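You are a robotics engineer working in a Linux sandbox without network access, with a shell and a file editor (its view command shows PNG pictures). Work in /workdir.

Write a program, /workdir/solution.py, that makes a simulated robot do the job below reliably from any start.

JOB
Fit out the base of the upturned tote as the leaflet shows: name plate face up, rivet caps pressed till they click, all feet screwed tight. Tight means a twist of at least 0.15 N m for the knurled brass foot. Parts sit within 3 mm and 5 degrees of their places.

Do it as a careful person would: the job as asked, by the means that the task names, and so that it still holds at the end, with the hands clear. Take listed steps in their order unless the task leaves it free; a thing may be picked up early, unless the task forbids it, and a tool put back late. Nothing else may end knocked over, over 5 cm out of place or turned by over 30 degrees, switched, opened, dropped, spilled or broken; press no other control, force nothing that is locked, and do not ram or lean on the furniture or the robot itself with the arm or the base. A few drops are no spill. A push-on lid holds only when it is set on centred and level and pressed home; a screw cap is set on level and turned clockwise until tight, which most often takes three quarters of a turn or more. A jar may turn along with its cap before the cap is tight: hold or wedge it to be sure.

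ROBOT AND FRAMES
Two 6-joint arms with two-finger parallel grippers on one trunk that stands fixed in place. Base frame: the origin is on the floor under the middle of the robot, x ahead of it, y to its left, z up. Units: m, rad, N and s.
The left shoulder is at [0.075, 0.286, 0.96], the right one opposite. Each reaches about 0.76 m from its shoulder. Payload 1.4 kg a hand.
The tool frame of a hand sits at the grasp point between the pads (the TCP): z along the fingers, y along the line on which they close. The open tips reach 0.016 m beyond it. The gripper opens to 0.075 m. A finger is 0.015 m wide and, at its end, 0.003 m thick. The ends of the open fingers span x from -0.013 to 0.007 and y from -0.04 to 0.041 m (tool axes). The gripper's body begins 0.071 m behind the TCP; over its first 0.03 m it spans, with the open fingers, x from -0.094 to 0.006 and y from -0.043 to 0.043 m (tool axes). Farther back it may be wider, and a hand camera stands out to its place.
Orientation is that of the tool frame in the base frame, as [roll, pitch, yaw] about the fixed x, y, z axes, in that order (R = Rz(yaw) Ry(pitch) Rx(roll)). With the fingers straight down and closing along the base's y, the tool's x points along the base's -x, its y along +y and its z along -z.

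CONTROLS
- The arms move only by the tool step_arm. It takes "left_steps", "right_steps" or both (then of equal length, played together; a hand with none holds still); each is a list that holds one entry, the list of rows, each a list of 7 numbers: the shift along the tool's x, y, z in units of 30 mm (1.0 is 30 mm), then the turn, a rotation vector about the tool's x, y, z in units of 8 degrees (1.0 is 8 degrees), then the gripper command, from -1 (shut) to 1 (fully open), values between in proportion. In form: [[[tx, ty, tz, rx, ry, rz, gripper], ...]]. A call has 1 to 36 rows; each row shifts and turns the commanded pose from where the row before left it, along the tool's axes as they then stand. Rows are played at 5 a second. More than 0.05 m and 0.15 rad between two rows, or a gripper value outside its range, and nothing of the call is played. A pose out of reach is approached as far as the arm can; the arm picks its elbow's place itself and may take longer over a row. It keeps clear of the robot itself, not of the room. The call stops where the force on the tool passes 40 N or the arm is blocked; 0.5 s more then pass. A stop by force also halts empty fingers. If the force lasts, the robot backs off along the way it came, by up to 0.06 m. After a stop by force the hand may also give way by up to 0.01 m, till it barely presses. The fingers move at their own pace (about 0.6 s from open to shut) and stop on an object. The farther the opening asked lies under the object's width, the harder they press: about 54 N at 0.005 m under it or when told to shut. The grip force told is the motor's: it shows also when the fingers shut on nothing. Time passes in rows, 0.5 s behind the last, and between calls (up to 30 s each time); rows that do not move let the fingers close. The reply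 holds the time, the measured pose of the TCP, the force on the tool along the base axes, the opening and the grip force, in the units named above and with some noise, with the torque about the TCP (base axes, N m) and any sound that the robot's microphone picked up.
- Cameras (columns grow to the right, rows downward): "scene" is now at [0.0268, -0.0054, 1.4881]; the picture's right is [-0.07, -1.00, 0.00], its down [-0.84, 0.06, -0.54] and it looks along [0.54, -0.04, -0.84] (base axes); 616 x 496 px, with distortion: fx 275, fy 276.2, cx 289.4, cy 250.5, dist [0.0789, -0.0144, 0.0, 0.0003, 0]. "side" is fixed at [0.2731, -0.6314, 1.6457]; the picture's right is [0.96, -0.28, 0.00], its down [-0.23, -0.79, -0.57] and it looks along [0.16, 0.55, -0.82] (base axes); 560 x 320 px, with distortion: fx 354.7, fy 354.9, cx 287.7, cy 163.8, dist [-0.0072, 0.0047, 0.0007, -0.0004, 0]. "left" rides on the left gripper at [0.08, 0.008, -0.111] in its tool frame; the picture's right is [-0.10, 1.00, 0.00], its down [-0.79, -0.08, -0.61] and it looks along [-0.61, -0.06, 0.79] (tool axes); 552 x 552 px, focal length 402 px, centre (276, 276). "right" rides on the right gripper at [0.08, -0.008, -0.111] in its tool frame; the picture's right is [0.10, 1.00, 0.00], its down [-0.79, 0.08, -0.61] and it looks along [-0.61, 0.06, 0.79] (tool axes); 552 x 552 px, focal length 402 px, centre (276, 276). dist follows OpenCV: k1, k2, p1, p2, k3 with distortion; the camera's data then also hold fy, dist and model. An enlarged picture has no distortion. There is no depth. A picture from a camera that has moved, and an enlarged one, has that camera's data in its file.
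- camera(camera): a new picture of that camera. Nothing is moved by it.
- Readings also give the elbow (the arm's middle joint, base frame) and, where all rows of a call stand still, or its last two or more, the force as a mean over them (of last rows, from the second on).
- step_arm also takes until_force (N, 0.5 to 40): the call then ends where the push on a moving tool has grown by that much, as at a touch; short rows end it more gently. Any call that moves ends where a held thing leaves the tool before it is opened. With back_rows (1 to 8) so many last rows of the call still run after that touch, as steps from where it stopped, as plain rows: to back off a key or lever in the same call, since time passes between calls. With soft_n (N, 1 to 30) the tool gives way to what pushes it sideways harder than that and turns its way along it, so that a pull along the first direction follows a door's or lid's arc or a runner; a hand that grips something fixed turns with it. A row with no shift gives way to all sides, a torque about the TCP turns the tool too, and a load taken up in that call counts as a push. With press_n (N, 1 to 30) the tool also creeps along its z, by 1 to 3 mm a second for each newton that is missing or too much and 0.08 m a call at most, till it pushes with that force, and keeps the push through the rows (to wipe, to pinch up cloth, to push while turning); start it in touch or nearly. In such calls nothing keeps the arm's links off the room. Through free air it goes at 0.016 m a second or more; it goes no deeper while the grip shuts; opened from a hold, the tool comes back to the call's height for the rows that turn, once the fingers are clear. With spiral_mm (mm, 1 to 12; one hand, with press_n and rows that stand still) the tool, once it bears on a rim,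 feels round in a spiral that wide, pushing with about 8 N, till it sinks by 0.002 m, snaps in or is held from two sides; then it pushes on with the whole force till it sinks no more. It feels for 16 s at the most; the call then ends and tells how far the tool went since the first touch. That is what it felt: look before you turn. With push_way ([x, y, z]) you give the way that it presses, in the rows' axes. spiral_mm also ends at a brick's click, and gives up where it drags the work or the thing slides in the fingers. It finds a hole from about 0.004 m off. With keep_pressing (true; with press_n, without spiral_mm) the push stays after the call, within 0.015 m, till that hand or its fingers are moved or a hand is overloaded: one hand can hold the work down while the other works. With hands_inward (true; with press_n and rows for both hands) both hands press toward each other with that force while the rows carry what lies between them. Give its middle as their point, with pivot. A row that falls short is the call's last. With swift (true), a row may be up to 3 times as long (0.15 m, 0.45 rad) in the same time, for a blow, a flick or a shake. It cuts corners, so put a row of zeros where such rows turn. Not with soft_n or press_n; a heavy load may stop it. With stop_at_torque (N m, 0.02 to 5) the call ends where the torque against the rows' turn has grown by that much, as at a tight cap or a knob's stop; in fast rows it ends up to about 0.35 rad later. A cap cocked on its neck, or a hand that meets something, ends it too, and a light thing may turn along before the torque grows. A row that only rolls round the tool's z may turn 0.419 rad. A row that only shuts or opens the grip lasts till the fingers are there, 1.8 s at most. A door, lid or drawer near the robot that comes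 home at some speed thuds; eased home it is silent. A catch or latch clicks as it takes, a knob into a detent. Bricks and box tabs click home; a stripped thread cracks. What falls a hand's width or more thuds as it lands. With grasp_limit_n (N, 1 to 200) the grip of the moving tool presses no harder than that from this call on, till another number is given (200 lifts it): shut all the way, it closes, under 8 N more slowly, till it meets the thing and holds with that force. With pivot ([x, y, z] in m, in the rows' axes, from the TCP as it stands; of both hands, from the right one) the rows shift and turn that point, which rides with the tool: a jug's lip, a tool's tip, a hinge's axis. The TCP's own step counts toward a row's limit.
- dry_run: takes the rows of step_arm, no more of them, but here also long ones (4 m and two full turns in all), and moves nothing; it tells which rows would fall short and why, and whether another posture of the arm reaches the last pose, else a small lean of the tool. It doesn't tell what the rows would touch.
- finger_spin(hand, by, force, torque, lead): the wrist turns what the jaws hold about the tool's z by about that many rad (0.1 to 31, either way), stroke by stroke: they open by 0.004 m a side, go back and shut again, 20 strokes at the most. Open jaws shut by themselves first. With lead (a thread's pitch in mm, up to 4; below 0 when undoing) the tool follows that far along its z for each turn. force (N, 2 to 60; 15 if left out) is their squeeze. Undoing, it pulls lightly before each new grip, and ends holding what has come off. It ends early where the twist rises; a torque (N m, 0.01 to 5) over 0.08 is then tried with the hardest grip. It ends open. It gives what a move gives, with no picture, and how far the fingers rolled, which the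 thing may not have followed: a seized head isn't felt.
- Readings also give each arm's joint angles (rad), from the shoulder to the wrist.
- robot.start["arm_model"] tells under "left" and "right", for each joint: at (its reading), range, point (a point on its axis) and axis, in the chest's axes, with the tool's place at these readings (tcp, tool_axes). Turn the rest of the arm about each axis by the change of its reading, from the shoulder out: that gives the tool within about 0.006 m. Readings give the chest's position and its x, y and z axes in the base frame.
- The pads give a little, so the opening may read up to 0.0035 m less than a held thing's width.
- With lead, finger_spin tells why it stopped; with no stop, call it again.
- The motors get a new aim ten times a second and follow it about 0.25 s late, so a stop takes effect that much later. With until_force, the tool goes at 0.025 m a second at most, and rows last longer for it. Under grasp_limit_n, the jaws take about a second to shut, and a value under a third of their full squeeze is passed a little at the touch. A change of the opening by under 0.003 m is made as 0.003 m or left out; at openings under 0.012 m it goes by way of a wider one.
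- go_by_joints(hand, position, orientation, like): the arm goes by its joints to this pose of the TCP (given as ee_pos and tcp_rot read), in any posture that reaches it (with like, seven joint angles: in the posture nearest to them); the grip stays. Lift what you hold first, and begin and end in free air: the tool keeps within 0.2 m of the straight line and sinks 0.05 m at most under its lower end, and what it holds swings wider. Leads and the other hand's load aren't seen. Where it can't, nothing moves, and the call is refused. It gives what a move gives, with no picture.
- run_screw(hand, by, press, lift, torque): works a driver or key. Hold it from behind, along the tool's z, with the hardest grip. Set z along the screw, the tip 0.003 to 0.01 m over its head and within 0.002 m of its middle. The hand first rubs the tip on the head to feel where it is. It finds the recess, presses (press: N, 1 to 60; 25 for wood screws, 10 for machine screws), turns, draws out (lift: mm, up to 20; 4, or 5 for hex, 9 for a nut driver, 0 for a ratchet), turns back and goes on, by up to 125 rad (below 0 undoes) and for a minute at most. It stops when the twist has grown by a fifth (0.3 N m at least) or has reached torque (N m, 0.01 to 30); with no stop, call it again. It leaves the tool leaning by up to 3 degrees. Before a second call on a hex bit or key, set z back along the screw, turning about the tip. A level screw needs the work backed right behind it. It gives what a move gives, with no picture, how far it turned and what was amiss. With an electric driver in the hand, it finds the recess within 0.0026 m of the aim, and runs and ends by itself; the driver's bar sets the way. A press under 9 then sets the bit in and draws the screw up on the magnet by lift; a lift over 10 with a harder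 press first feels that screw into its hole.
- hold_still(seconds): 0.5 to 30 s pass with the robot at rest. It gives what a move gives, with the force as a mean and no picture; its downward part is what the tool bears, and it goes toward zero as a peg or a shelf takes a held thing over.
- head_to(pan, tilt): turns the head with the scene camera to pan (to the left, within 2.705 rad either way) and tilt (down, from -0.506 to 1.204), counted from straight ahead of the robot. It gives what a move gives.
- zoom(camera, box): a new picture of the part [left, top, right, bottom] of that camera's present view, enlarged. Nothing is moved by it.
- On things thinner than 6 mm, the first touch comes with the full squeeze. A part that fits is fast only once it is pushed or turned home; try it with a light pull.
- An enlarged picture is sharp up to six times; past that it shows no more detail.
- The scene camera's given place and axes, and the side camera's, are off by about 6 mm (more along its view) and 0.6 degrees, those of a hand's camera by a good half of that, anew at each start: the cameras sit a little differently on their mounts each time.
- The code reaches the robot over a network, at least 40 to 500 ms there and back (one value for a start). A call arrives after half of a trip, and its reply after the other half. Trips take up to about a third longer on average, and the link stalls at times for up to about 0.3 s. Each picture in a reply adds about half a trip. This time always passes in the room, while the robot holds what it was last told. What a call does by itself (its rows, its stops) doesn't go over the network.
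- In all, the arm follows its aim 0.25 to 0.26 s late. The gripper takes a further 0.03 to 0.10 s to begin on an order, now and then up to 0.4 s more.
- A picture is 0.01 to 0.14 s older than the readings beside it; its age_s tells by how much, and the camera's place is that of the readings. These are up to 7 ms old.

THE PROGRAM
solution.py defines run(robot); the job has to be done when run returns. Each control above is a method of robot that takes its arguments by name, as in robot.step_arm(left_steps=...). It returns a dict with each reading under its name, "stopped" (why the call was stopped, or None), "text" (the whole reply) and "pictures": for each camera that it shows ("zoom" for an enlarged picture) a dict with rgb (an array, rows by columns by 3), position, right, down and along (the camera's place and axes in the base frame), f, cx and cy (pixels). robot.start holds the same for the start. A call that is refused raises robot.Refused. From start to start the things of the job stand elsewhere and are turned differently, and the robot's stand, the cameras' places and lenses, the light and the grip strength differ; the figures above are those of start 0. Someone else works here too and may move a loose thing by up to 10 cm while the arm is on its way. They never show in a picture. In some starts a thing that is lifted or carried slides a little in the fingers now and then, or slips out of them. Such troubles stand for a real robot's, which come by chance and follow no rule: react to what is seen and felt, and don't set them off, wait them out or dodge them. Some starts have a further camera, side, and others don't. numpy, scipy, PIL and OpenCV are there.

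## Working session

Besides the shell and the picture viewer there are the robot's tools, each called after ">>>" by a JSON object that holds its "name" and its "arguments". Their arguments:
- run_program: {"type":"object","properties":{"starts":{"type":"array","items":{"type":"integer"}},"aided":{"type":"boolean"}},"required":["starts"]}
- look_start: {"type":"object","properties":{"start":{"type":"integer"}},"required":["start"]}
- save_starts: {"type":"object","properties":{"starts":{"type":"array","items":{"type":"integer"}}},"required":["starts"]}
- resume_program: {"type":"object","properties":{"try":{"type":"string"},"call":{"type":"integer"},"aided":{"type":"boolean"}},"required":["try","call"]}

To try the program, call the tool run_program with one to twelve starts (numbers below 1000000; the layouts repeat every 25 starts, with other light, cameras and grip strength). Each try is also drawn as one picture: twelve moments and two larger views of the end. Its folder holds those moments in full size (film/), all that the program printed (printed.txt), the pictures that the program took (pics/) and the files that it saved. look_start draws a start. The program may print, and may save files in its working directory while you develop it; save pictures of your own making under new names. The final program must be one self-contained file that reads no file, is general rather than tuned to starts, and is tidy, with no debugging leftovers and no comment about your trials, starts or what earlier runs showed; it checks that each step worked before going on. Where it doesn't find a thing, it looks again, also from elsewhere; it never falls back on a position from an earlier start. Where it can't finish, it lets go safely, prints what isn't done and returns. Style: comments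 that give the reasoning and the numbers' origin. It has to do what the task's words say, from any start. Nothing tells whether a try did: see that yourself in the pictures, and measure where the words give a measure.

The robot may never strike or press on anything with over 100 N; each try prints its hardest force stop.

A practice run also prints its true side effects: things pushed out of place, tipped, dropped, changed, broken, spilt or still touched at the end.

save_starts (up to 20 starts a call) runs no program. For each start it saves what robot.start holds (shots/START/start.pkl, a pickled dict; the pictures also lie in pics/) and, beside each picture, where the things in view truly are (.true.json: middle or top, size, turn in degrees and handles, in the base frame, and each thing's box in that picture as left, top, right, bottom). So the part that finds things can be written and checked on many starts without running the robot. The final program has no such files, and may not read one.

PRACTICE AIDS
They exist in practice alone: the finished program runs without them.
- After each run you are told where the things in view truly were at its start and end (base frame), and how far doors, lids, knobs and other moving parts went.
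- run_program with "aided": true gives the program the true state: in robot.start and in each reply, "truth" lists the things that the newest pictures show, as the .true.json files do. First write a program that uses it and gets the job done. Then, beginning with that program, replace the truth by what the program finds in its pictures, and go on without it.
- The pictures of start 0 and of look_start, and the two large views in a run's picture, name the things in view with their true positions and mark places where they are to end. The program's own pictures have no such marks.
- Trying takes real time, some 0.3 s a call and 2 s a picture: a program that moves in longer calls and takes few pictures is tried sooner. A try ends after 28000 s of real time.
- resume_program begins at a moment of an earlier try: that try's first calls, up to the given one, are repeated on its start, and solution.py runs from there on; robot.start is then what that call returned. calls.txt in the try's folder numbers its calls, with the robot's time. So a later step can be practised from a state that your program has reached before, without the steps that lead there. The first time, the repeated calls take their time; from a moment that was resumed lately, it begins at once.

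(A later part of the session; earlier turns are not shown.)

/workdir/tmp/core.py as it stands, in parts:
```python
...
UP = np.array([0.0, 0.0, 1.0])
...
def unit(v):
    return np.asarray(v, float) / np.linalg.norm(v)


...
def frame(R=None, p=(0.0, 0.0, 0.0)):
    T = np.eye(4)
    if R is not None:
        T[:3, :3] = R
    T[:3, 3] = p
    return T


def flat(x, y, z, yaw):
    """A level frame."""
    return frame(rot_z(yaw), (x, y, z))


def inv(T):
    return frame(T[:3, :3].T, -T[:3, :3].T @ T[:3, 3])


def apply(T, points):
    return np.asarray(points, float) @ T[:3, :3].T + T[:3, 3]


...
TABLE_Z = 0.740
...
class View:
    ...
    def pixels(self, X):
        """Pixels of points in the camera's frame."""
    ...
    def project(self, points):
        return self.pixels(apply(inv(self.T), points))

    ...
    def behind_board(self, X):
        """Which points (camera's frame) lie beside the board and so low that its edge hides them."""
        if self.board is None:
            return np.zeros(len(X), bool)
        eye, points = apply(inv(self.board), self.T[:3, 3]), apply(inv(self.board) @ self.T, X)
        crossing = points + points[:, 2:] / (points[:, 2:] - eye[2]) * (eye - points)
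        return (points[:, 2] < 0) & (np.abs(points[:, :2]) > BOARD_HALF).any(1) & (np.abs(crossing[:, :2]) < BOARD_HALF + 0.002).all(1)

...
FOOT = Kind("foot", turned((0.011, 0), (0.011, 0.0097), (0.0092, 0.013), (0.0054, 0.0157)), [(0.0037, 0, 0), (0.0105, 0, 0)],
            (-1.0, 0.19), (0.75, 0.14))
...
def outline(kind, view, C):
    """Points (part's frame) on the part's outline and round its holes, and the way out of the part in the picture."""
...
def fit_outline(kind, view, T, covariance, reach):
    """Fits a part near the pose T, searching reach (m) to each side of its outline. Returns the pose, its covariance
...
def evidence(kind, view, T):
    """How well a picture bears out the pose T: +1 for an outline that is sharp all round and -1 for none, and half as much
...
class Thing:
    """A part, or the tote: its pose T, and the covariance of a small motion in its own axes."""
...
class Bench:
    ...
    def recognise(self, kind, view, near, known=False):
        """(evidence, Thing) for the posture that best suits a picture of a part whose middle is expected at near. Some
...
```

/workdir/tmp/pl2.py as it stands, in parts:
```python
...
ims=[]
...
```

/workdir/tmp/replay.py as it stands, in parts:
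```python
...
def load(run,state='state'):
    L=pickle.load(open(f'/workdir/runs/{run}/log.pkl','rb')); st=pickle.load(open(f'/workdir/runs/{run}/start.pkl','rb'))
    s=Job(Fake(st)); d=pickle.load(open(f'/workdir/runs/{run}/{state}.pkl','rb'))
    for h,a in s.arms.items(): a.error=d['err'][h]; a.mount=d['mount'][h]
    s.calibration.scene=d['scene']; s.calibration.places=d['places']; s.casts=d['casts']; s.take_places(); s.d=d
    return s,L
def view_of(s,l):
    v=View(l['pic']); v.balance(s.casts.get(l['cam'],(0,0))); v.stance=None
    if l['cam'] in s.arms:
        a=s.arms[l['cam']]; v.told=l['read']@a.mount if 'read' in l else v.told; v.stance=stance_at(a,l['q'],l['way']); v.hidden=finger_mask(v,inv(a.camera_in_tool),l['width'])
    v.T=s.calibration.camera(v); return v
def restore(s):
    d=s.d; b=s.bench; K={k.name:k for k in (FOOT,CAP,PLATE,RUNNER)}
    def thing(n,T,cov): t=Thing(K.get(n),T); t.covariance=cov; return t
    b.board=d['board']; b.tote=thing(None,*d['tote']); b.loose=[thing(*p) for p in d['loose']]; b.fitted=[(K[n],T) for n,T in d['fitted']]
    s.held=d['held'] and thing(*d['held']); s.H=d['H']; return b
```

>>> {"name": "run_program", "arguments": {"starts": [3,5], "aided": true}}

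```text
start 3: the program ran to its end; ended at 2018 s after 684 calls; force stops 0; side effects: none; picture: runs/047_start3/film.png
truly, at the start (base frame, m): upturned tote bag middle [0.495, -0.02, 0.818], turned -90.0 degrees; leather runner middle [0.487, 0.255, 0.759], turned -90.0 degrees; leather runner middle [0.553, 0.255, 0.759], turned -90.0 degrees; brass name plate middle [0.55, -0.245, 0.758], turned -90.0 degrees; rivet cap middle [0.356, -0.127, 0.754], turned 13.0 degrees; rivet cap middle [0.533, -0.307, 0.754], turned -165.0 degrees; knurled brass foot middle [0.369, 0.101, 0.757], turned 141.0 degrees; knurled brass foot middle [0.641, 0.024, 0.748], turned 110.0 degrees; knurled brass foot middle [0.457, -0.32, 0.757], turned 70.0 degrees; knurled brass foot middle [0.611, -0.103, 0.757], turned 162.0 degrees; tote job board middle [0.475, 0.0, 0.748], turned -90.0 degrees
truly, at the end (base frame, m): upturned tote bag middle [0.456, -0.025, 0.818], turned -75.0 degrees; leather runner middle [0.487, 0.255, 0.759], turned -90.0 degrees; leather runner middle [0.553, 0.255, 0.759], turned -90.0 degrees; brass name plate middle [0.456, -0.024, 0.875], turned -74.0 degrees; rivet cap middle [0.423, -0.324, 0.754], turned 45.0 degrees; rivet cap middle [0.448, 0.005, 0.883], turned 90.0 degrees; knurled brass foot middle [0.384, -0.326, 0.757], turned -121.0 degrees; knurled brass foot middle [0.641, 0.024, 0.748], turned 110.0 degrees; knurled brass foot middle [0.457, -0.32, 0.757], turned 70.0 degrees; knurled brass foot middle [0.415, -0.242, 0.757], turned 92.0 degrees; tote job board middle [0.475, 0.0, 0.748], turned -90.0 degrees; tote leaflet middle [0.809, 0.102, 0.873], turned -88.0 degrees
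it was.
602 inspect foot left 1.18 [650.4, 3.8, 740.0] 0
602 places [15.3, 19.9, 20.7, 18.3, 19.1, 20.8, 19.3, 20.3, 22.6, 19.1] [0.0, 0.0, 0.0, 7.67]
602 places [15.3, 14.8, 14.8, 6.7, 7.4, 7.5, 7.5, 11.3, 7.5, 18.1, 9.7] [0.0, 0.0, 0.0, 1.86]
602 room [-60.0, 0.0] 0
602 aside foot [381.7, -341.5, 749.0] 0.0 0.0 False
602 aside foot [416.1, -255.3, 749.0] 0.0 0.0 False
602 aside foot [650.4, 3.8, 740.0] 7.67 1.86 True
606 spot foot 0.42 [-4.2, -0.6, 5.5] 36
Fitting a cap: the foot is not where it was.
620 inspect foot left 1.19 [650.2, 3.9, 740.0] 0
620 places [16.7, 21.3, 22.1, 20.5, 20.5, 22.2, 20.7, 21.6, 24.0, 20.5] [0.0, 0.0, 0.0, 8.36]
620 places [16.7, 16.2, 16.2, 6.7, 7.4, 7.5, 7.5, 11.3, 7.5, 19.5, 9.6] [0.0, 0.0, 0.0, 1.85]
620 room [-60.0, 0.0] 0
620 aside foot [381.7, -341.5, 749.0] 0.0 0.0 False
620 aside foot [416.1, -255.3, 749.0] 0.0 0.0 False
620 aside foot [650.2, 3.9, 740.0] 8.36 1.85 True
623 spot foot 0.15 [2.1, -9.4, 0.0] 0
Fitting a cap: the foot is not where it was.
637 inspect foot left 1.13 [650.6, 4.1, 740.0] 0
637 places [18.1, 22.7, 23.5, 21.1, 21.9, 23.6, 22.1, 23.1, 25.4, 21.9] [0.0, 0.0, 0.0, 9.07]
637 places [18.1, 17.6, 17.6, 6.7, 7.4, 7.5, 7.5, 11.3, 7.5, 20.9, 9.7] [0.0, 0.0, 0.0, 1.86]
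637 room [-60.0, 0.0] 0
637 aside foot [381.7, -341.5, 749.0] 0.0 0.0 False
637 aside foot [416.1, -255.3, 749.0] 0.0 0.0 False
637 aside foot [650.6, 4.1, 740.0] 9.07 1.86 True
641 spot foot 0.4 [1.4, -6.6, 0.0] 0
Fitting a cap: the foot is not where it was.
655 inspect foot left 1.19 [650.5, 4.9, 740.0] 0
655 places [19.5, 23.8, 24.6, 22.5, 23.3, 24.7, 23.2, 24.1, 26.5, 23.0] [0.0, 0.0, 0.0, 9.75]
655 places [19.5, 19.0, 19.0, 6.7, 7.4, 7.5, 7.5, 20.1, 7.5, 19.8, 9.6] [0.0, 0.0, 0.0, 1.84]
655 room [-60.0, 0.0] 0
655 aside foot [381.7, -341.5, 749.0] 0.0 0.0 False
655 aside foot [416.1, -255.3, 749.0] 0.0 0.0 False
655 aside foot [650.5, 4.9, 740.0] 9.75 1.84 True
658 spot foot 0.13 [9.7, -15.0, 0.0] 0
Fitting a cap: the foot is not where it was.
672 inspect foot left 1.11 [650.7, 4.0, 740.0] 0
672 places [20.0, 23.8, 24.6, 23.0, 23.8, 24.7, 23.2, 24.1, 26.5, 23.0] [0.0, 0.0, 0.0, 10.0]
672 places [20.0, 20.5, 20.4, 6.7, 7.4, 7.5, 7.5, 21.6, 7.5, 23.7, 9.7] [0.0, 0.0, 0.0, 1.86]
672 room [-60.0, 0.0] 0
672 aside foot [381.7, -341.5, 749.0] 0.0 0.0 False
672 aside foot [416.1, -255.3, 749.0] 0.0 0.0 False
672 aside foot [650.7, 4.0, 740.0] 10.47 1.86 True
675 spot foot 0.51 [0.1, -6.1, 0.0] 0
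Fitting a cap: the hand is held up.
GAVE UP

start 5: the program ran to its end; ended at 1756 s after 959 calls; force stops 0; side effects: none; picture: runs/047_start5/film.png
truly, at the start (base frame, m): upturned tote bag middle [0.404, -0.175, 0.818], turned 178.0 degrees; leather runner middle [0.407, 0.172, 0.759], turned -91.0 degrees; leather runner middle [0.473, 0.171, 0.759], turned -91.0 degrees; brass name plate middle [0.458, -0.329, 0.758], turned -91.0 degrees; rivet cap middle [0.314, -0.414, 0.754], turned -35.0 degrees; rivet cap middle [0.464, -0.429, 0.754], turned 8.0 degrees; knurled brass foot middle [0.304, 0.047, 0.757], turned 173.0 degrees; knurled brass foot middle [0.553, 0.015, 0.752], turned 167.0 degrees; knurled brass foot middle [0.24, -0.13, 0.757], turned 177.0 degrees; knurled brass foot middle [0.27, -0.287, 0.757], turned -133.0 degrees; tote job board middle [0.389, -0.082, 0.748], turned -91.0 degrees
truly, at the end (base frame, m): upturned tote bag middle [0.404, -0.174, 0.818], turned 178.0 degrees; leather runner middle [0.405, -0.138, 0.876], turned 178.0 degrees; leather runner middle [0.404, -0.212, 0.876], turned 178.0 degrees; brass name plate middle [0.405, -0.174, 0.875], turned 178.0 degrees; rivet cap middle [0.435, -0.175, 0.883], turned 143.0 degrees; rivet cap middle [0.373, -0.173, 0.883], turned -175.0 degrees; knurled brass foot middle [0.49, -0.14, 0.887], turned -14.0 degrees; knurled brass foot middle [0.318, -0.209, 0.887], turned 43.0 degrees; knurled brass foot middle [0.32, -0.135, 0.887], turned -7.0 degrees; knurled brass foot middle [0.488, -0.214, 0.887], turned 44.0 degrees
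.8], [-0.1, -1.3, -1.7], [-0.1, -1.3, -2.0]]
802 aim [[-0.1, 0.7]] over [[0.2, 0.7, 16.8]]
806 dab [[0.1, 0.2, 12.6]] [[0.3, 0.5, 11.1]] 0.89 [84.7, 38.0, 16.5] -132.0 0
814 aim [[0.1, 0.5]] over [[0.7, -0.2, 18.8]]
818 dab [[0.6, 0.6, 13.6]] [[0.4, 0.5, 11.3]] 0.88 [84.7, 38.0, 16.5] -131.0 0
826 aim [[0.2, 0.4]] over [[0.4, 0.9, 19.3]]
830 dab [[0.4, 0.8, 11.7]] [[0.4, 0.5, 11.4]] 0.88 [84.7, 38.0, 16.5] -130.0 0
836 aim [[0.2, 0.4]] over [[0.6, 0.7, 18.2]]
840 dab [[-0.0, 0.3, 12.4]] [[0.4, 0.5, 11.3]] 0.92 [84.7, 38.0, 16.5] -129.0 0
845 seated foot True [-85.6, -37.3, 10.6] 0.3
845 stroke right 1.0 0.0 128.0 -22.0
848 first right [3.0, 3.0, 3.0] [[-0.2, 2.8, 0.5], [-0.2, 2.1, 1.8], [-0.2, 3.5, -0.7]]
848 seated foot True [-86.1, -37.5, 8.4] 0.3
852 turn 0.0 150 None [-20.0, 60.0, 50.0] [4.3, 0.9, 1.4] 0.0203 29.1
856 seated foot True [-86.1, -37.5, 8.1] 0.4
864 turn 0.42 149 None [220.0, -50.0, 50.0] [3.3, 0.7, 4.5] 0.0203 28.4
868 seated foot True [-85.9, -37.4, 7.8] 0.2
872 turn 0.83 150 None [100.0, -70.0, 40.0] [0.9, 0.3, 3.7] 0.0203 28.8
876 seated foot True [-86.0, -37.5, 7.3] 0.1
882 turn 1.25 150 None [220.0, 0.0, 60.0] [3.1, -0.5, 0.3] 0.0203 28.6
886 seated foot True [-86.0, -37.3, 6.7] 0.4
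892 turn 1.66 150 None [80.0, 10.0, 40.0] [4.6, 0.5, 1.7] 0.0203 29.1
896 seated foot True [-85.9, -37.1, 6.4] 0.1
899 turn 2.08 149 None [250.0, -30.0, 30.0] [2.8, -0.6, 0.2] 0.0203 28.9
903 seated foot True [-85.9, -37.3, 6.2] 0.3
909 turn 2.49 150 None [210.0, -50.0, 70.0] [3.4, 0.3, 0.6] 0.0203 28.9
913 seated foot True [-86.0, -37.3, 5.8] 0.4
918 turn 2.91 149 None [-140.0, -60.0, 70.0] [-3.6, 0.2, -0.5] 0.02 28.5
922 seated foot True [-85.8, -37.4, 5.7] 0.3
928 turn 3.32 150 None [20.0, -130.0, 70.0] [-1.9, 1.1, -1.8] 0.02 29.3
932 seated foot True [-86.1, -37.2, 4.7] 0.5
940 turn 3.74 149 None [150.0, -110.0, 130.0] [0.6, 0.2, 2.5] 0.02 28.8
944 seated foot True [-86.0, -37.3, 4.8] 0.4
947 turn 4.16 12 stopped in row 4 (right hand): the torque grew by the amount asked; the commanded pose is now the measured one [50.0, -80.0, -80.0] [3.1, 1.8, 1.2] 0.0203 29.9
950 seated foot True [-85.8, -37.3, 4.8] 0.1
954 turn 4.2 18 stopped in row 5 (right hand): the torque grew by the amount asked; the commanded pose is now the measured one [0.0, -170.0, -30.0] [0.6, 0.8, 0.7] 0.0203 28.0
957 seated foot True [-85.7, -37.3, 5.2] 0.9
958 DONE ('foot', [84.7, 38.0, 12.5], -135.0, 0, 'bag', [0.404, -0.174, 0.818], 178.0, 0) t 1750.3 cpu 150
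kept foot3 at call 958
```

```bash
cd /workdir && grep -v -E "^[0-9]+ (turn|seated|aim|dab|swing|first)" runs/047_start3/printed.txt | cut -c1-200 | head -120; echo; grep -v -E "^[0-9]+ (turn|seated|aim|dab|swing|spot|first|inspect|search)" runs/047_start5/printed.txt | cut -c1-160 | head -60
```

```text
left misfit 4.9
right misfit 4.9
59 off [ 0.0068 -0.0145  0.    ] -0.03018285397038656
kept state at call 59
67 inspect plate right 0.9 [546.9, -264.5, 757.0] 0
72 inspect runner left 1.13 [567.3, 241.2, 757.0] 0
75 inspect runner left 1.13 [503.0, 241.8, 757.0] 0
78 inspect cap left 0.67 [363.4, -143.9, 749.0] 0
83 inspect cap right 0.36 [354.8, -139.2, 759.2] 126
87 inspect cap right 1.43 [528.3, -325.4, 749.0] 0
92 inspect foot left 1.14 [379.2, 85.5, 749.0] 0
96 inspect foot right 1.16 [455.3, -336.4, 749.0] 0
98 search right 57.2 134.1
102 inspect foot right 1.18 [614.0, -123.3, 749.0] 0
106 search left 28.8 82.6
110 inspect foot left 0.86 [647.2, 9.3, 749.0] 0
kept found at call 110
110 places [40.0, 9.7, 12.0, 27.8, 10.3, 25.4, 27.5, 43.2, 27.6] [0.0, 0.4, 0.4, 0.63, 1.9]
110 room [-37.0, 0.0] 0
110 aside cap [363.4, -143.9, 749.0] 0.0 0.46 True
116 spot cap 1.2 [-3.1, 7.3, 0.0] 0
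132 spot cap 1.36 [0.7, -1.3, -4.6] 0
132 aside foot [379.2, 85.5, 749.0] 0.0 1.85 True
136 spot foot 0.8 [-0.9, 5.5, 0.0] 0
153 spot foot 0.98 [-0.8, -0.3, -4.8] 0
153 aside foot [614.0, -123.3, 749.0] inf 0.63 False
153 aside foot [647.2, 9.3, 749.0] inf 1.9 False
153 walk [[-37.0, 0.0, 0.0], [-37.0, 0.0, 0.0]]
181 walk [[-1.0, -1.8, -0.0], [-33.2, 1.1, -0.0]]
209 walk [[1.4, 0.2, -0.0], [1.3, 0.2, -0.0]]
209 aside foot [614.0, -123.3, 749.0] 0.63 0.63 False
209 aside foot [647.2, 9.3, 749.0] 1.9 1.9 True
213 spot foot 0.84 [2.3, -10.1, -9.0] 0
213 aside foot [649.5, -0.8, 740.0] inf inf False
213 aside cap [414.6, -253.5, 749.0] 0.0 0.0 False
213 choose plate [546.9, -264.5, 757.0] right 0.43 20
220 spot plate 1.15 [1.8, 0.2, 0.0] 0
229 going on 0.31 True 20
252 DONE ('plate', [0.0, 1.0, 0.5], 0.0, 0, 'bag', [0.457, -0.021, 0.818], -90.0, 0) t 748.0 cpu 246
kept plate0 at call 252
252 choose cap [528.3, -325.4, 749.0] right 0.17 -15
256 spot cap 1.59 [1.1, 0.6, 0.0] 0
263 going on 0.1 True -15
304 HEARD : snap
304 press 12 12.3 [-2.5, 0.7, 3.1] True None
308 DONE ('cap', [-31.0, 0.0, 8.5], 165.0, 0, 'bag', [0.457, -0.021, 0.818], -90.0, 0) t 837.4 cpu 254
kept cap0 at call 308
308 choose cap [414.6, -253.5, 749.0] right 0.0 0
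312 spot cap -0.79 [8.4, -7.4, 0.0] 0
Fitting a cap: the cap is not where it was.
329 inspect cap right 1.31 [420.3, -339.5, 749.0] 0
329 places [21.2, 24.2, 24.4, 25.8, 25.0, 24.6, 25.8, 25.2, 27.7, 25.8] [0.0, 0.6, 10.0]
329 places [21.2, 7.7, 6.9, 6.9, 6.9, 9.8, 7.7, 7.1, 10.9, 12.0] [0.0, 0.19, 1.35]
329 room [-60.0, 0.0] 15
329 aside foot [614.0, -123.3, 749.0] 0.6 0.19 False
329 aside foot [649.5, -0.8, 740.0] inf 1.35 False
329 walk [[-24.9, 3.5, 0.0], [-95.1, -3.5, 0.0]]
376 walk [[-14.3, 3.0, 0.0], [-1.0, 6.5, 0.0]]
398 walk [[1.7, 3.4, 0.0], [0.3, 3.0, 0.0]]
398 aside foot [614.0, -123.3, 749.0] 0.19 0.19 False
398 places [100.4, 4.9, 5.2, 4.2, 4.9, 5.3, 4.2, 5.1, 7.7, 4.2] [0.0, 0.59]
398 room [62.3, 3.3] 0
398 aside foot [614.0, -123.3, 749.0] 0.19 inf True
403 spot foot 1.18 [-0.8, 2.0, 0.0] 0
419 spot foot 1.18 [1.3, -0.9, -4.4] 0
419 walk [[63.1, 3.5, -0.0], [61.5, 3.1, -0.0]]
457 walk [[5.8, -2.8, -0.0], [48.2, 11.0, -0.0]]
492 walk [[0.8, 3.6, -0.0], [3.6, 4.3, -0.0]]
492 aside foot [649.5, -0.8, 740.0] 3.49 3.49 True
497 spot foot 0.09 [9.5, -4.7, 0.0] 0
Fitting a cap: the foot is not where it was.
511 inspect foot left 1.18 [650.4, 4.6, 740.0] 0
511 places [8.3, 12.9, 13.7, 11.3, 12.1, 13.8, 12.3, 13.2, 15.6, 12.1] [0.0, 0.0, 0.0, 4.15]
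511 places [8.3, 7.8, 7.8, 6.7, 7.4, 7.5, 7.5, 8.9, 7.5, 11.1, 8.0] [0.0, 0.0, 0.0, 1.85]
511 room [-60.0, 0.0] 0
511 aside foot [381.7, -341.5, 749.0] 0.0 0.0 False
511 aside foot [416.1, -255.3, 749.0] 0.0 0.0 False
511 aside foot [650.4, 4.6, 740.0] 4.15 1.85 True
515 spot foot 0.35 [-3.6, -1.7, 4.9] 30
Fitting a cap: the foot is not where it was.
529 inspect foot left 1.16 [650.6, 4.1, 740.0] 0
529 places [9.7, 14.3, 15.1, 12.7, 13.5, 15.2, 13.7, 14.7, 17.0, 13.5] [0.0, 0.0, 0.0, 4.87]
529 places [9.7, 9.2, 9.2, 6.7, 7.4, 7.5, 7.5, 10.4, 7.5, 12.5, 9.4] [0.0, 0.0, 0.0, 1.86]
529 room [-60.0, 0.0] 0
529 aside foot [381.7, -341.5, 749.0] 0.0 0.0 False
529 aside foot [416.1, -255.3, 749.0] 0.0 0.0 False
529 aside foot [650.6, 4.1, 740.0] 4.87 1.86 True
533 spot foot 0.43 [-5.5, -0.1, 5.1] 32
Fitting a cap: the foot is not where it was.
547 inspect foot left 1.17 [650.5, 4.9, 740.0] 0
547 places [11.1, 15.7, 16.5, 14.1, 14.9, 16.6, 15.1, 16.0, 18.4, 14.9] [0.0, 0.0, 0.0, 5.56]
547 places [11.1, 10.6, 10.6, 6.7, 7.4, 7.5, 7.5, 11.7, 7.5, 11.4, 9.6] [0.0, 0.0, 0.0, 1.84]
547 room [-60.0, 0.0] 0
547 aside foot [381.7, -341.5, 749.0] 0.0 0.0 False
547 aside foot [416.1, -255.3, 749.0] 0.0 0.0 False
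547 aside foot [650.5, 4.9, 740.0] 5.56 1.84 True
551 spot foot 0.25 [6.8, -12.7, 0.0] 0
Fitting a cap: the foot is not where it was.
565 inspect foot left 1.19 [649.8, 3.6, 740.0] 0
565 places [12.5, 17.1, 17.9, 16.3, 17.1, 18.0, 16.5, 17.4, 19.8, 16.3] [0.0, 0.0, 0.0, 6.25]
565 places [12.5, 12.0, 12.8, 6.7, 7.4, 7.5, 7.5, 11.2, 7.5, 15.2, 9.6] [0.0, 0.0, 0.0, 1.85]
565 room [-60.0, 0.0] 0
565 aside foot [381.7, -341.5, 749.0] 0.0 0.0 False
565 aside foot [416.1, -255.3, 749.0] 0.0 0.0 False
565 aside foot [649.8, 3.6, 740.0] 6.25 1.85 True
569 spot foot 0.07 [2.2, -5.6, 0.0] 0
Fitting a cap: the foot is not where it was.
583 inspect foot left 1.16 [650.8, 4.4, 740.0] 0
583 places [13.9, 18.5, 19.3, 17.0, 17.7, 19.4, 17.9, 18.9, 21.3, 17.8] [0.0, 0.0, 0.0, 6.97]
583 places [13.9, 13.4, 13.4, 6.7, 7.4, 7.5, 7.5, 14.6, 7.5, 14.2, 9.7] [0.0, 0.0, 0.0, 1.86]
583 room [-60.0, 0.0] 0
583 aside foot [381.7, -341.5, 749.0] 0.0 0.0 False
583 aside foot [416.1, -255.3, 749.0] 0.0 0.0 False
583 aside foot [650.8, 4.4, 740.0] 6.97 1.86 True
588 spot foot 0.38 [-4.9, -1.9, 4.9] 31
Fitting a cap: the foot is not where it was.
602 inspect foot left 1.18 [650.4, 3.8, 740.0] 0
602 places [15.3, 19.9, 20.7, 18.3, 19.1, 20.8, 19.3, 20.3, 22.6, 19.1] [0.0, 0.0, 0.0, 7.67]
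602 places [15.3, 14.8, 14.8, 6.7, 7.4, 7.5, 7.5, 11.3, 7.5, 18.1, 9.7] [0.0, 0.0, 0.0, 1.86]
602 room [-60.0, 0.0] 0

left misfit 5.6
right misfit 6.2
60 off [ 0.0153 -0.0052  0.    ] -0.016231510561816268
kept state at call 60
kept found at call 97
97 places [1.6, 5.4, 6.0, 6.9, 5.4, 6.2, 6.3, 5.7, 7.0, 6.2] [0.0, 0.0, 0.0, 0.28, 0.53]
97 room [0.0, 0.0] 0
97 aside foot [322.0, 39.7, 749.0] 0.0 0.0 False
97 aside foot [283.1, -291.3, 749.0] 0.0 0.0 False
97 aside foot [255.2, -128.2, 749.0] 0.28 0.28 False
97 aside foot [564.1, 5.2, 745.8] 0.53 0.53 False
97 choose plate [467.9, -335.5, 757.0] right 1.42 20
112 going on 1.16 True 19
126 DONE ('plate', [-1.0, -1.0, 0.5], 0.0, 0, 'bag', [0.404, -0.175, 0.818], 178.0, 0) t 319.4 cpu 60
kept plate0 at call 126
126 choose cap [323.2, -421.7, 749.0] right 0.0 0
139 going on 0.4 True 1
169 HEARD : snap
169 press 12 13.3 [-1.8, -1.2, 2.6] True None
173 DONE ('cap', [-31.0, -0.1, 8.5], -35.0, 0, 'bag', [0.404, -0.175, 0.818], 178.0, 0) t 375.7 cpu 63
kept cap0 at call 173
173 choose cap [469.2, -438.7, 749.0] right 0.0 0
186 going on 0.01 True 1
221 HEARD : snap
221 press 12 11.9 [-0.1, -1.3, 2.5] True None
225 DONE ('cap', [31.0, 0.1, 8.5], -353.0, 0, 'bag', [0.404, -0.175, 0.818], 178.0, 0) t 429.5 cpu 65
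kept cap1 at call 225
225 choose runner [430.8, 167.4, 757.0] right 0.64 30
239 going on 0.58 True 30
262 DONE ('runner', [0.3, -37.0, 1.5], 0.0, 0, 'bag', [0.404, -0.175, 0.818], 178.0, 0) t 475.4 cpu 70
kept runner0 at call 262
262 choose runner [495.9, 166.4, 751.5] right 2.39 45
276 going on 0.86 True 45
308 DONE ('runner', [0.7, 37.0, 1.5], 0.0, 0, 'bag', [0.404, -0.175, 0.818], 178.0, 0) t 531.7 cpu 76
kept runner1 at call 308
308 choose foot [322.0, 39.7, 749.0] right 0.07 -5
323 going on 0.06 True -4
351 stroke right 1.16 20.0 89.0 -51.0
455 DONE ('foot', [-85.8, -37.0, 12.5], -192.0, 0, 'bag', [0.404, -0.175, 0.818], 178.0, 0) t 802.5 cpu 89
kept foot0 at call 455
455 choose foot [283.1, -291.3, 749.0] right 0.01 0
466 going on 0.02 True 0
492 stroke right 1.05 10.0 90.0 -60.0
597 DONE ('foot', [-85.3, 37.0, 12.5], -135.0, 0, 'bag', [0.404, -0.174, 0.818], 178.0, 0) t 1065.5 cpu 99
kept foot1 at call 597
597 choose foot [255.2, -128.2, 749.0] right 0.32 -25
599 ODD ["right hand out of reach, approached as far as the arm can: row 35 (row 35: the arm would meet the robot's body; short by 0.014 m and 0.0 rad)"]
600 ODD ["right hand out of reach, approached as far as the arm can: row 1 (row 1: the arm would meet the robot's body; short by 0.009 m and 0.0 rad)"]
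Fitting a foot: the hand is held up.
607 choose foot [255.2, -128.2, 749.0] right 1.02 -25
612 ODD ["right hand out of reach, approached as far as the arm can: row 2 (row 2: the arm would meet the robot's body; short by 0.007 m and 0.0 rad)"]
615 ODD ["right hand out of reach, approached as far as the arm can: row 1 (row 1: the arm would meet the robot's body; short by 0.008 m and 0.0 rad)"]
Fitting a foot: the hand is held up.
623 choose foot [254.6, -125.2, 750.9] right 1.61 -20
634 going on 0.11 True -20
657 stroke right 1.0 0.0 141.0 -9.0
753 DONE ('foot', [85.3, -36.0, 12.5], -185.0, 0, 'bag', [0.404, -0.174, 0.818], 178.0, 0) t 1388.0 cpu 124
kept foot2 at call 753
753 choose foot [564.1, 5.2, 745.8] left 2.89 62
767 going on 2.2 False 59
```

```bash
cd /workdir && cat tmp/l1.py
```

```text
import sys; sys.path.insert(0,'/workdir/tmp')
from replay import *
run=sys.argv[1]; L=pickle.load(open(f'/workdir/runs/{run}/log.pkl','rb')); ims=[]
for n in map(int,sys.argv[3:]):
    l=min(L,key=lambda l:abs(l['n']-n)); im=cv2.resize(np.asarray(l['pic']['rgb'])[...,::-1],(552,552)); cv2.putText(im,str(l['n']),(5,25),0,.8,(0,255,255),2); ims.append(im)
    print(l['n'],l['cam'],l['width'],[(t['name'][-10:],t['centre'],t['yaw'],t['tilt']) for t in l['truth'] if sys.argv[2] in t['name']])
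while len(ims)%3: ims.append(ims[0]*0)
cv2.imwrite('/workdir/tmp/o.png',np.vstack([np.hstack(ims[i:i+3]) for i in range(0,len(ims),3)]))
```

```bash
cd /workdir && python3 tmp/l1.py 047_start3 foot 110 213 497 511 515 569 | cut -c1-250
```

```text
110 left 0.075 [('brass foot', [0.369, 0.101, 0.757], 141.0, 0), ('brass foot', [0.641, 0.024, 0.748], 110.0, 0), ('brass foot', [0.457, -0.32, 0.757], 70.0, 0), ('brass foot', [0.611, -0.103, 0.757], 162.0, 0)]
213 left 0.0322 [('brass foot', [0.384, -0.326, 0.757], -121.0, 0), ('brass foot', [0.641, 0.024, 0.748], 110.0, 0), ('brass foot', [0.457, -0.32, 0.757], 70.0, 0), ('brass foot', [0.611, -0.103, 0.757], 162.0, 0)]
497 left 0.0322 [('brass foot', [0.384, -0.326, 0.757], -121.0, 0), ('brass foot', [0.641, 0.024, 0.748], 110.0, 0), ('brass foot', [0.457, -0.32, 0.757], 70.0, 0), ('brass foot', [0.415, -0.242, 0.757], 92.0, 0)]
511 left 0.075 [('brass foot', [0.384, -0.326, 0.757], -121.0, 0), ('brass foot', [0.641, 0.024, 0.748], 110.0, 0), ('brass foot', [0.457, -0.32, 0.757], 70.0, 0), ('brass foot', [0.415, -0.242, 0.757], 92.0, 0)]
515 left 0.0322 [('brass foot', [0.384, -0.326, 0.757], -121.0, 0), ('brass foot', [0.641, 0.024, 0.748], 110.0, 0), ('brass foot', [0.457, -0.32, 0.757], 70.0, 0), ('brass foot', [0.415, -0.242, 0.757], 92.0, 0)]
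569 left 0.0319 [('brass foot', [0.384, -0.326, 0.757], -121.0, 0), ('brass foot', [0.641, 0.024, 0.748], 110.0, 0), ('brass foot', [0.457, -0.32, 0.757], 70.0, 0), ('brass foot', [0.415, -0.242, 0.757], 92.0, 0)]
```

View /workdir/tmp/o.png

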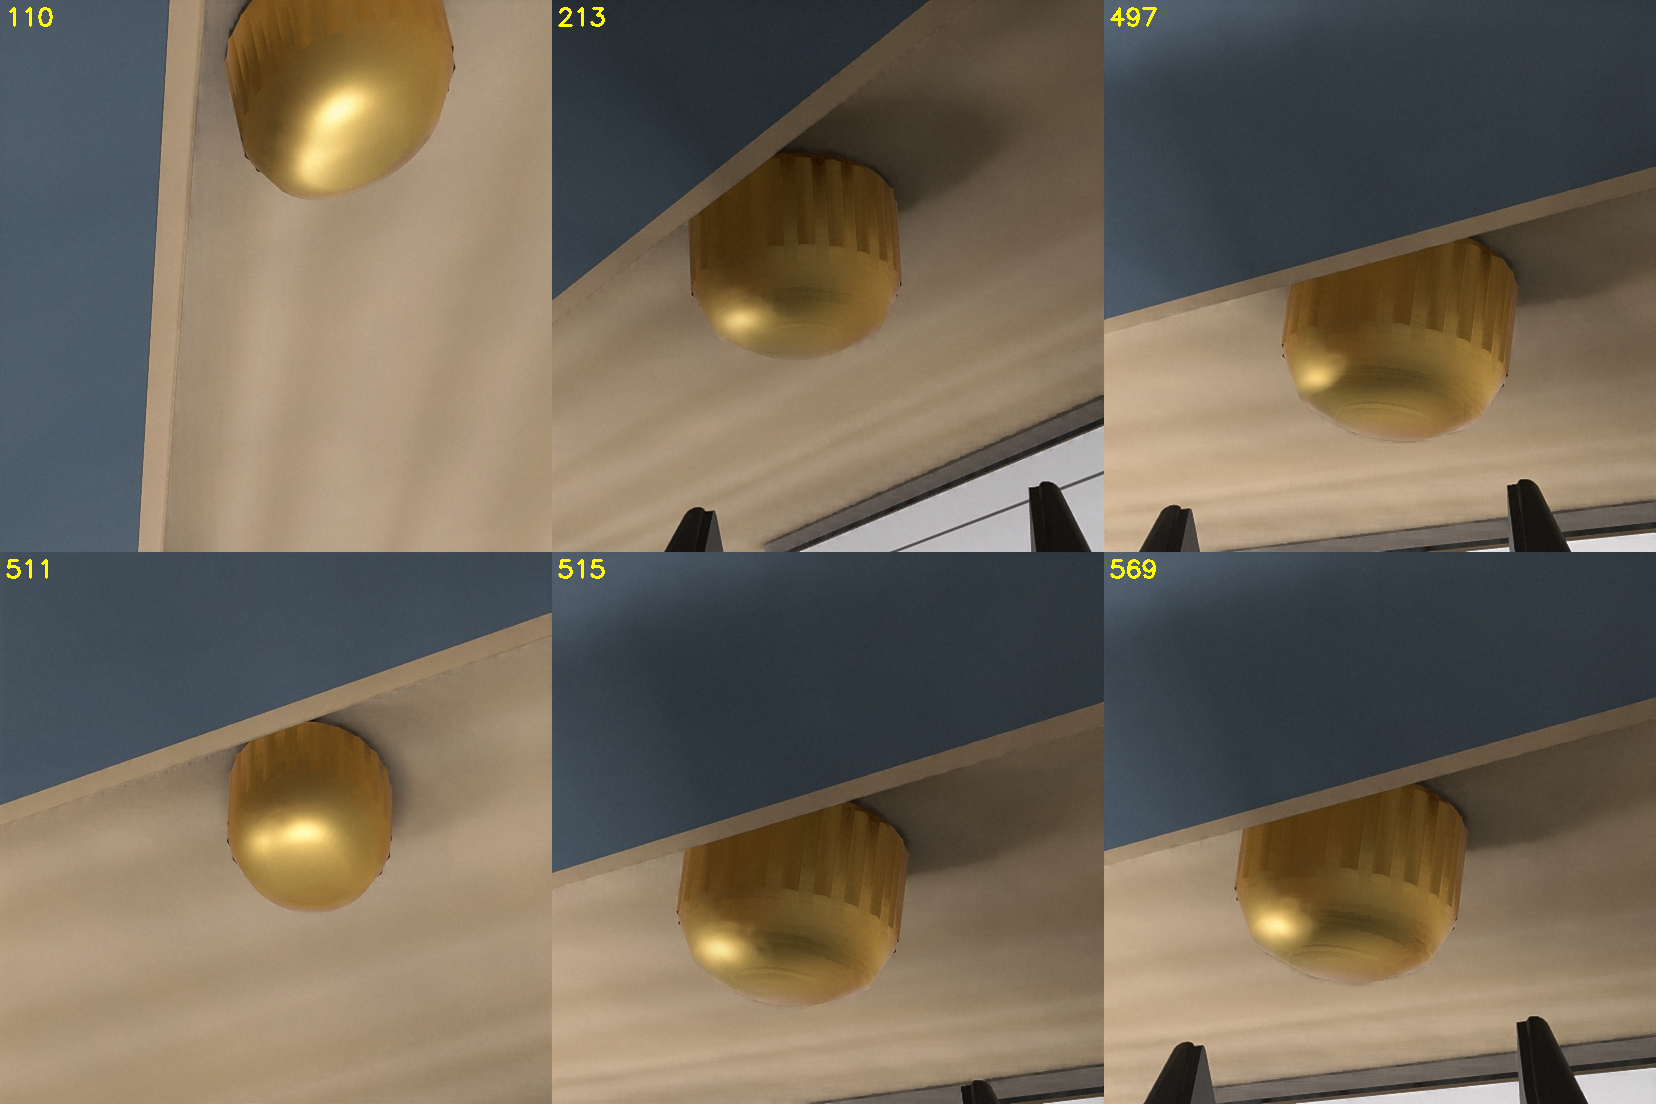

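```bash
cd /workdir && cat > tmp/fv1.py <<'E'
import sys; sys.path.insert(0,'/workdir/tmp')
from replay import *
s,L=load('047_start3','found'); b=restore(s); ims=[]
T0=flat(0.6504,0.004,TABLE_Z,0)
def draw(kind,view,T,img,col):
    C=inv(view.T)@T; P=apply(C,outline(kind,view,C)[0]); hid=view.behind_board(P)
    for (u,v),h in zip(view.pixels(P),hid): cv2.circle(img,(int(u*16),int(v*16)),30 if not h else 12,col,-1,cv2.LINE_AA,4)
for n in (213,497,515,551,569,658):
    l=min(L,key=lambda l:abs(l['n']-n)); v=view_of(s,l); v.board=b.board; img=np.ascontiguousarray(v.rgb[...,::-1])
    sc,p=b.recognise(FOOT,v,T0@frame(p=FOOT.height/2*UP),True)
    draw(FOOT,v,T0,img,(255,0,0)); draw(FOOT,v,p.T,img,(0,255,0))
    t=Thing(FOOT,T0,0.007,0.007,0.006,0); T,cov,share=fit_outline(FOOT,v,t.T,t.covariance,0.014); draw(FOOT,v,T,img,(0,0,255))
    e=v.project(apply(b.board,[(x,0.15,0) for x in np.linspace(-.1,.1,200)]))
    for u,w in e: cv2.circle(img,(int(u),int(w)),1,(255,255,255),-1)
    print(n,round(sc,2),(p.T-T0)[:3,3]*1000,round(np.degrees(p.tilt)),'free',(T-T0)[:3,3]*1000,round(share,2),round(evidence(FOOT,v,T),2),'ray',unit(T0[:3,3]-v.T[:3,3]),l['q'])
    ims.append(cv2.resize(img,(552,552)))
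cv2.imwrite('tmp/o.png',np.vstack([np.hstack(ims[:3]),np.hstack(ims[3:])]))
E
python3 tmp/fv1.py
```

```text
213 0.84 [-0.885 -4.803  0.   ] 0 free [-4.608  0.745  6.961] 0.98 0.79 ray [ 0.514 -0.733 -0.446] [ 0.374  1.276  0.689  0.496  1.269 -0.319]
497 0.6 [-4.369 -0.384  6.329] 35 free [-4.932  2.454 10.208] 0.92 0.39 ray [ 0.646 -0.641 -0.415] [ 0.37   1.368  0.548  0.546  1.258 -0.073]
515 0.13 [  7.955 -11.214   0.   ] 0 free [-5.035  1.235 10.841] 0.88 0.47 ray [ 0.619 -0.66  -0.425] [ 0.354  1.351  0.569  0.529  1.251 -0.082]
551 0.61 [-6.871 -0.668  6.402] 36 free [-5.753  0.447  8.584] 0.84 0.28 ray [ 0.626 -0.667 -0.404] [ 0.354  1.375  0.538  0.552  1.248 -0.08 ]
569 0.4 [-7.993  0.084  5.824] 32 free [-6.678  1.981  9.088] 0.9 0.36 ray [ 0.633 -0.662 -0.401] [ 0.356  1.363  0.562  0.539  1.255 -0.079]
658 0.02 [ 4.723 -9.689  0.   ] 0 free [-2.801 -5.194  6.873] 0.71 -0.34 ray [ 0.622 -0.657 -0.427] [ 0.356  1.328  0.613  0.51   1.251 -0.086]
```

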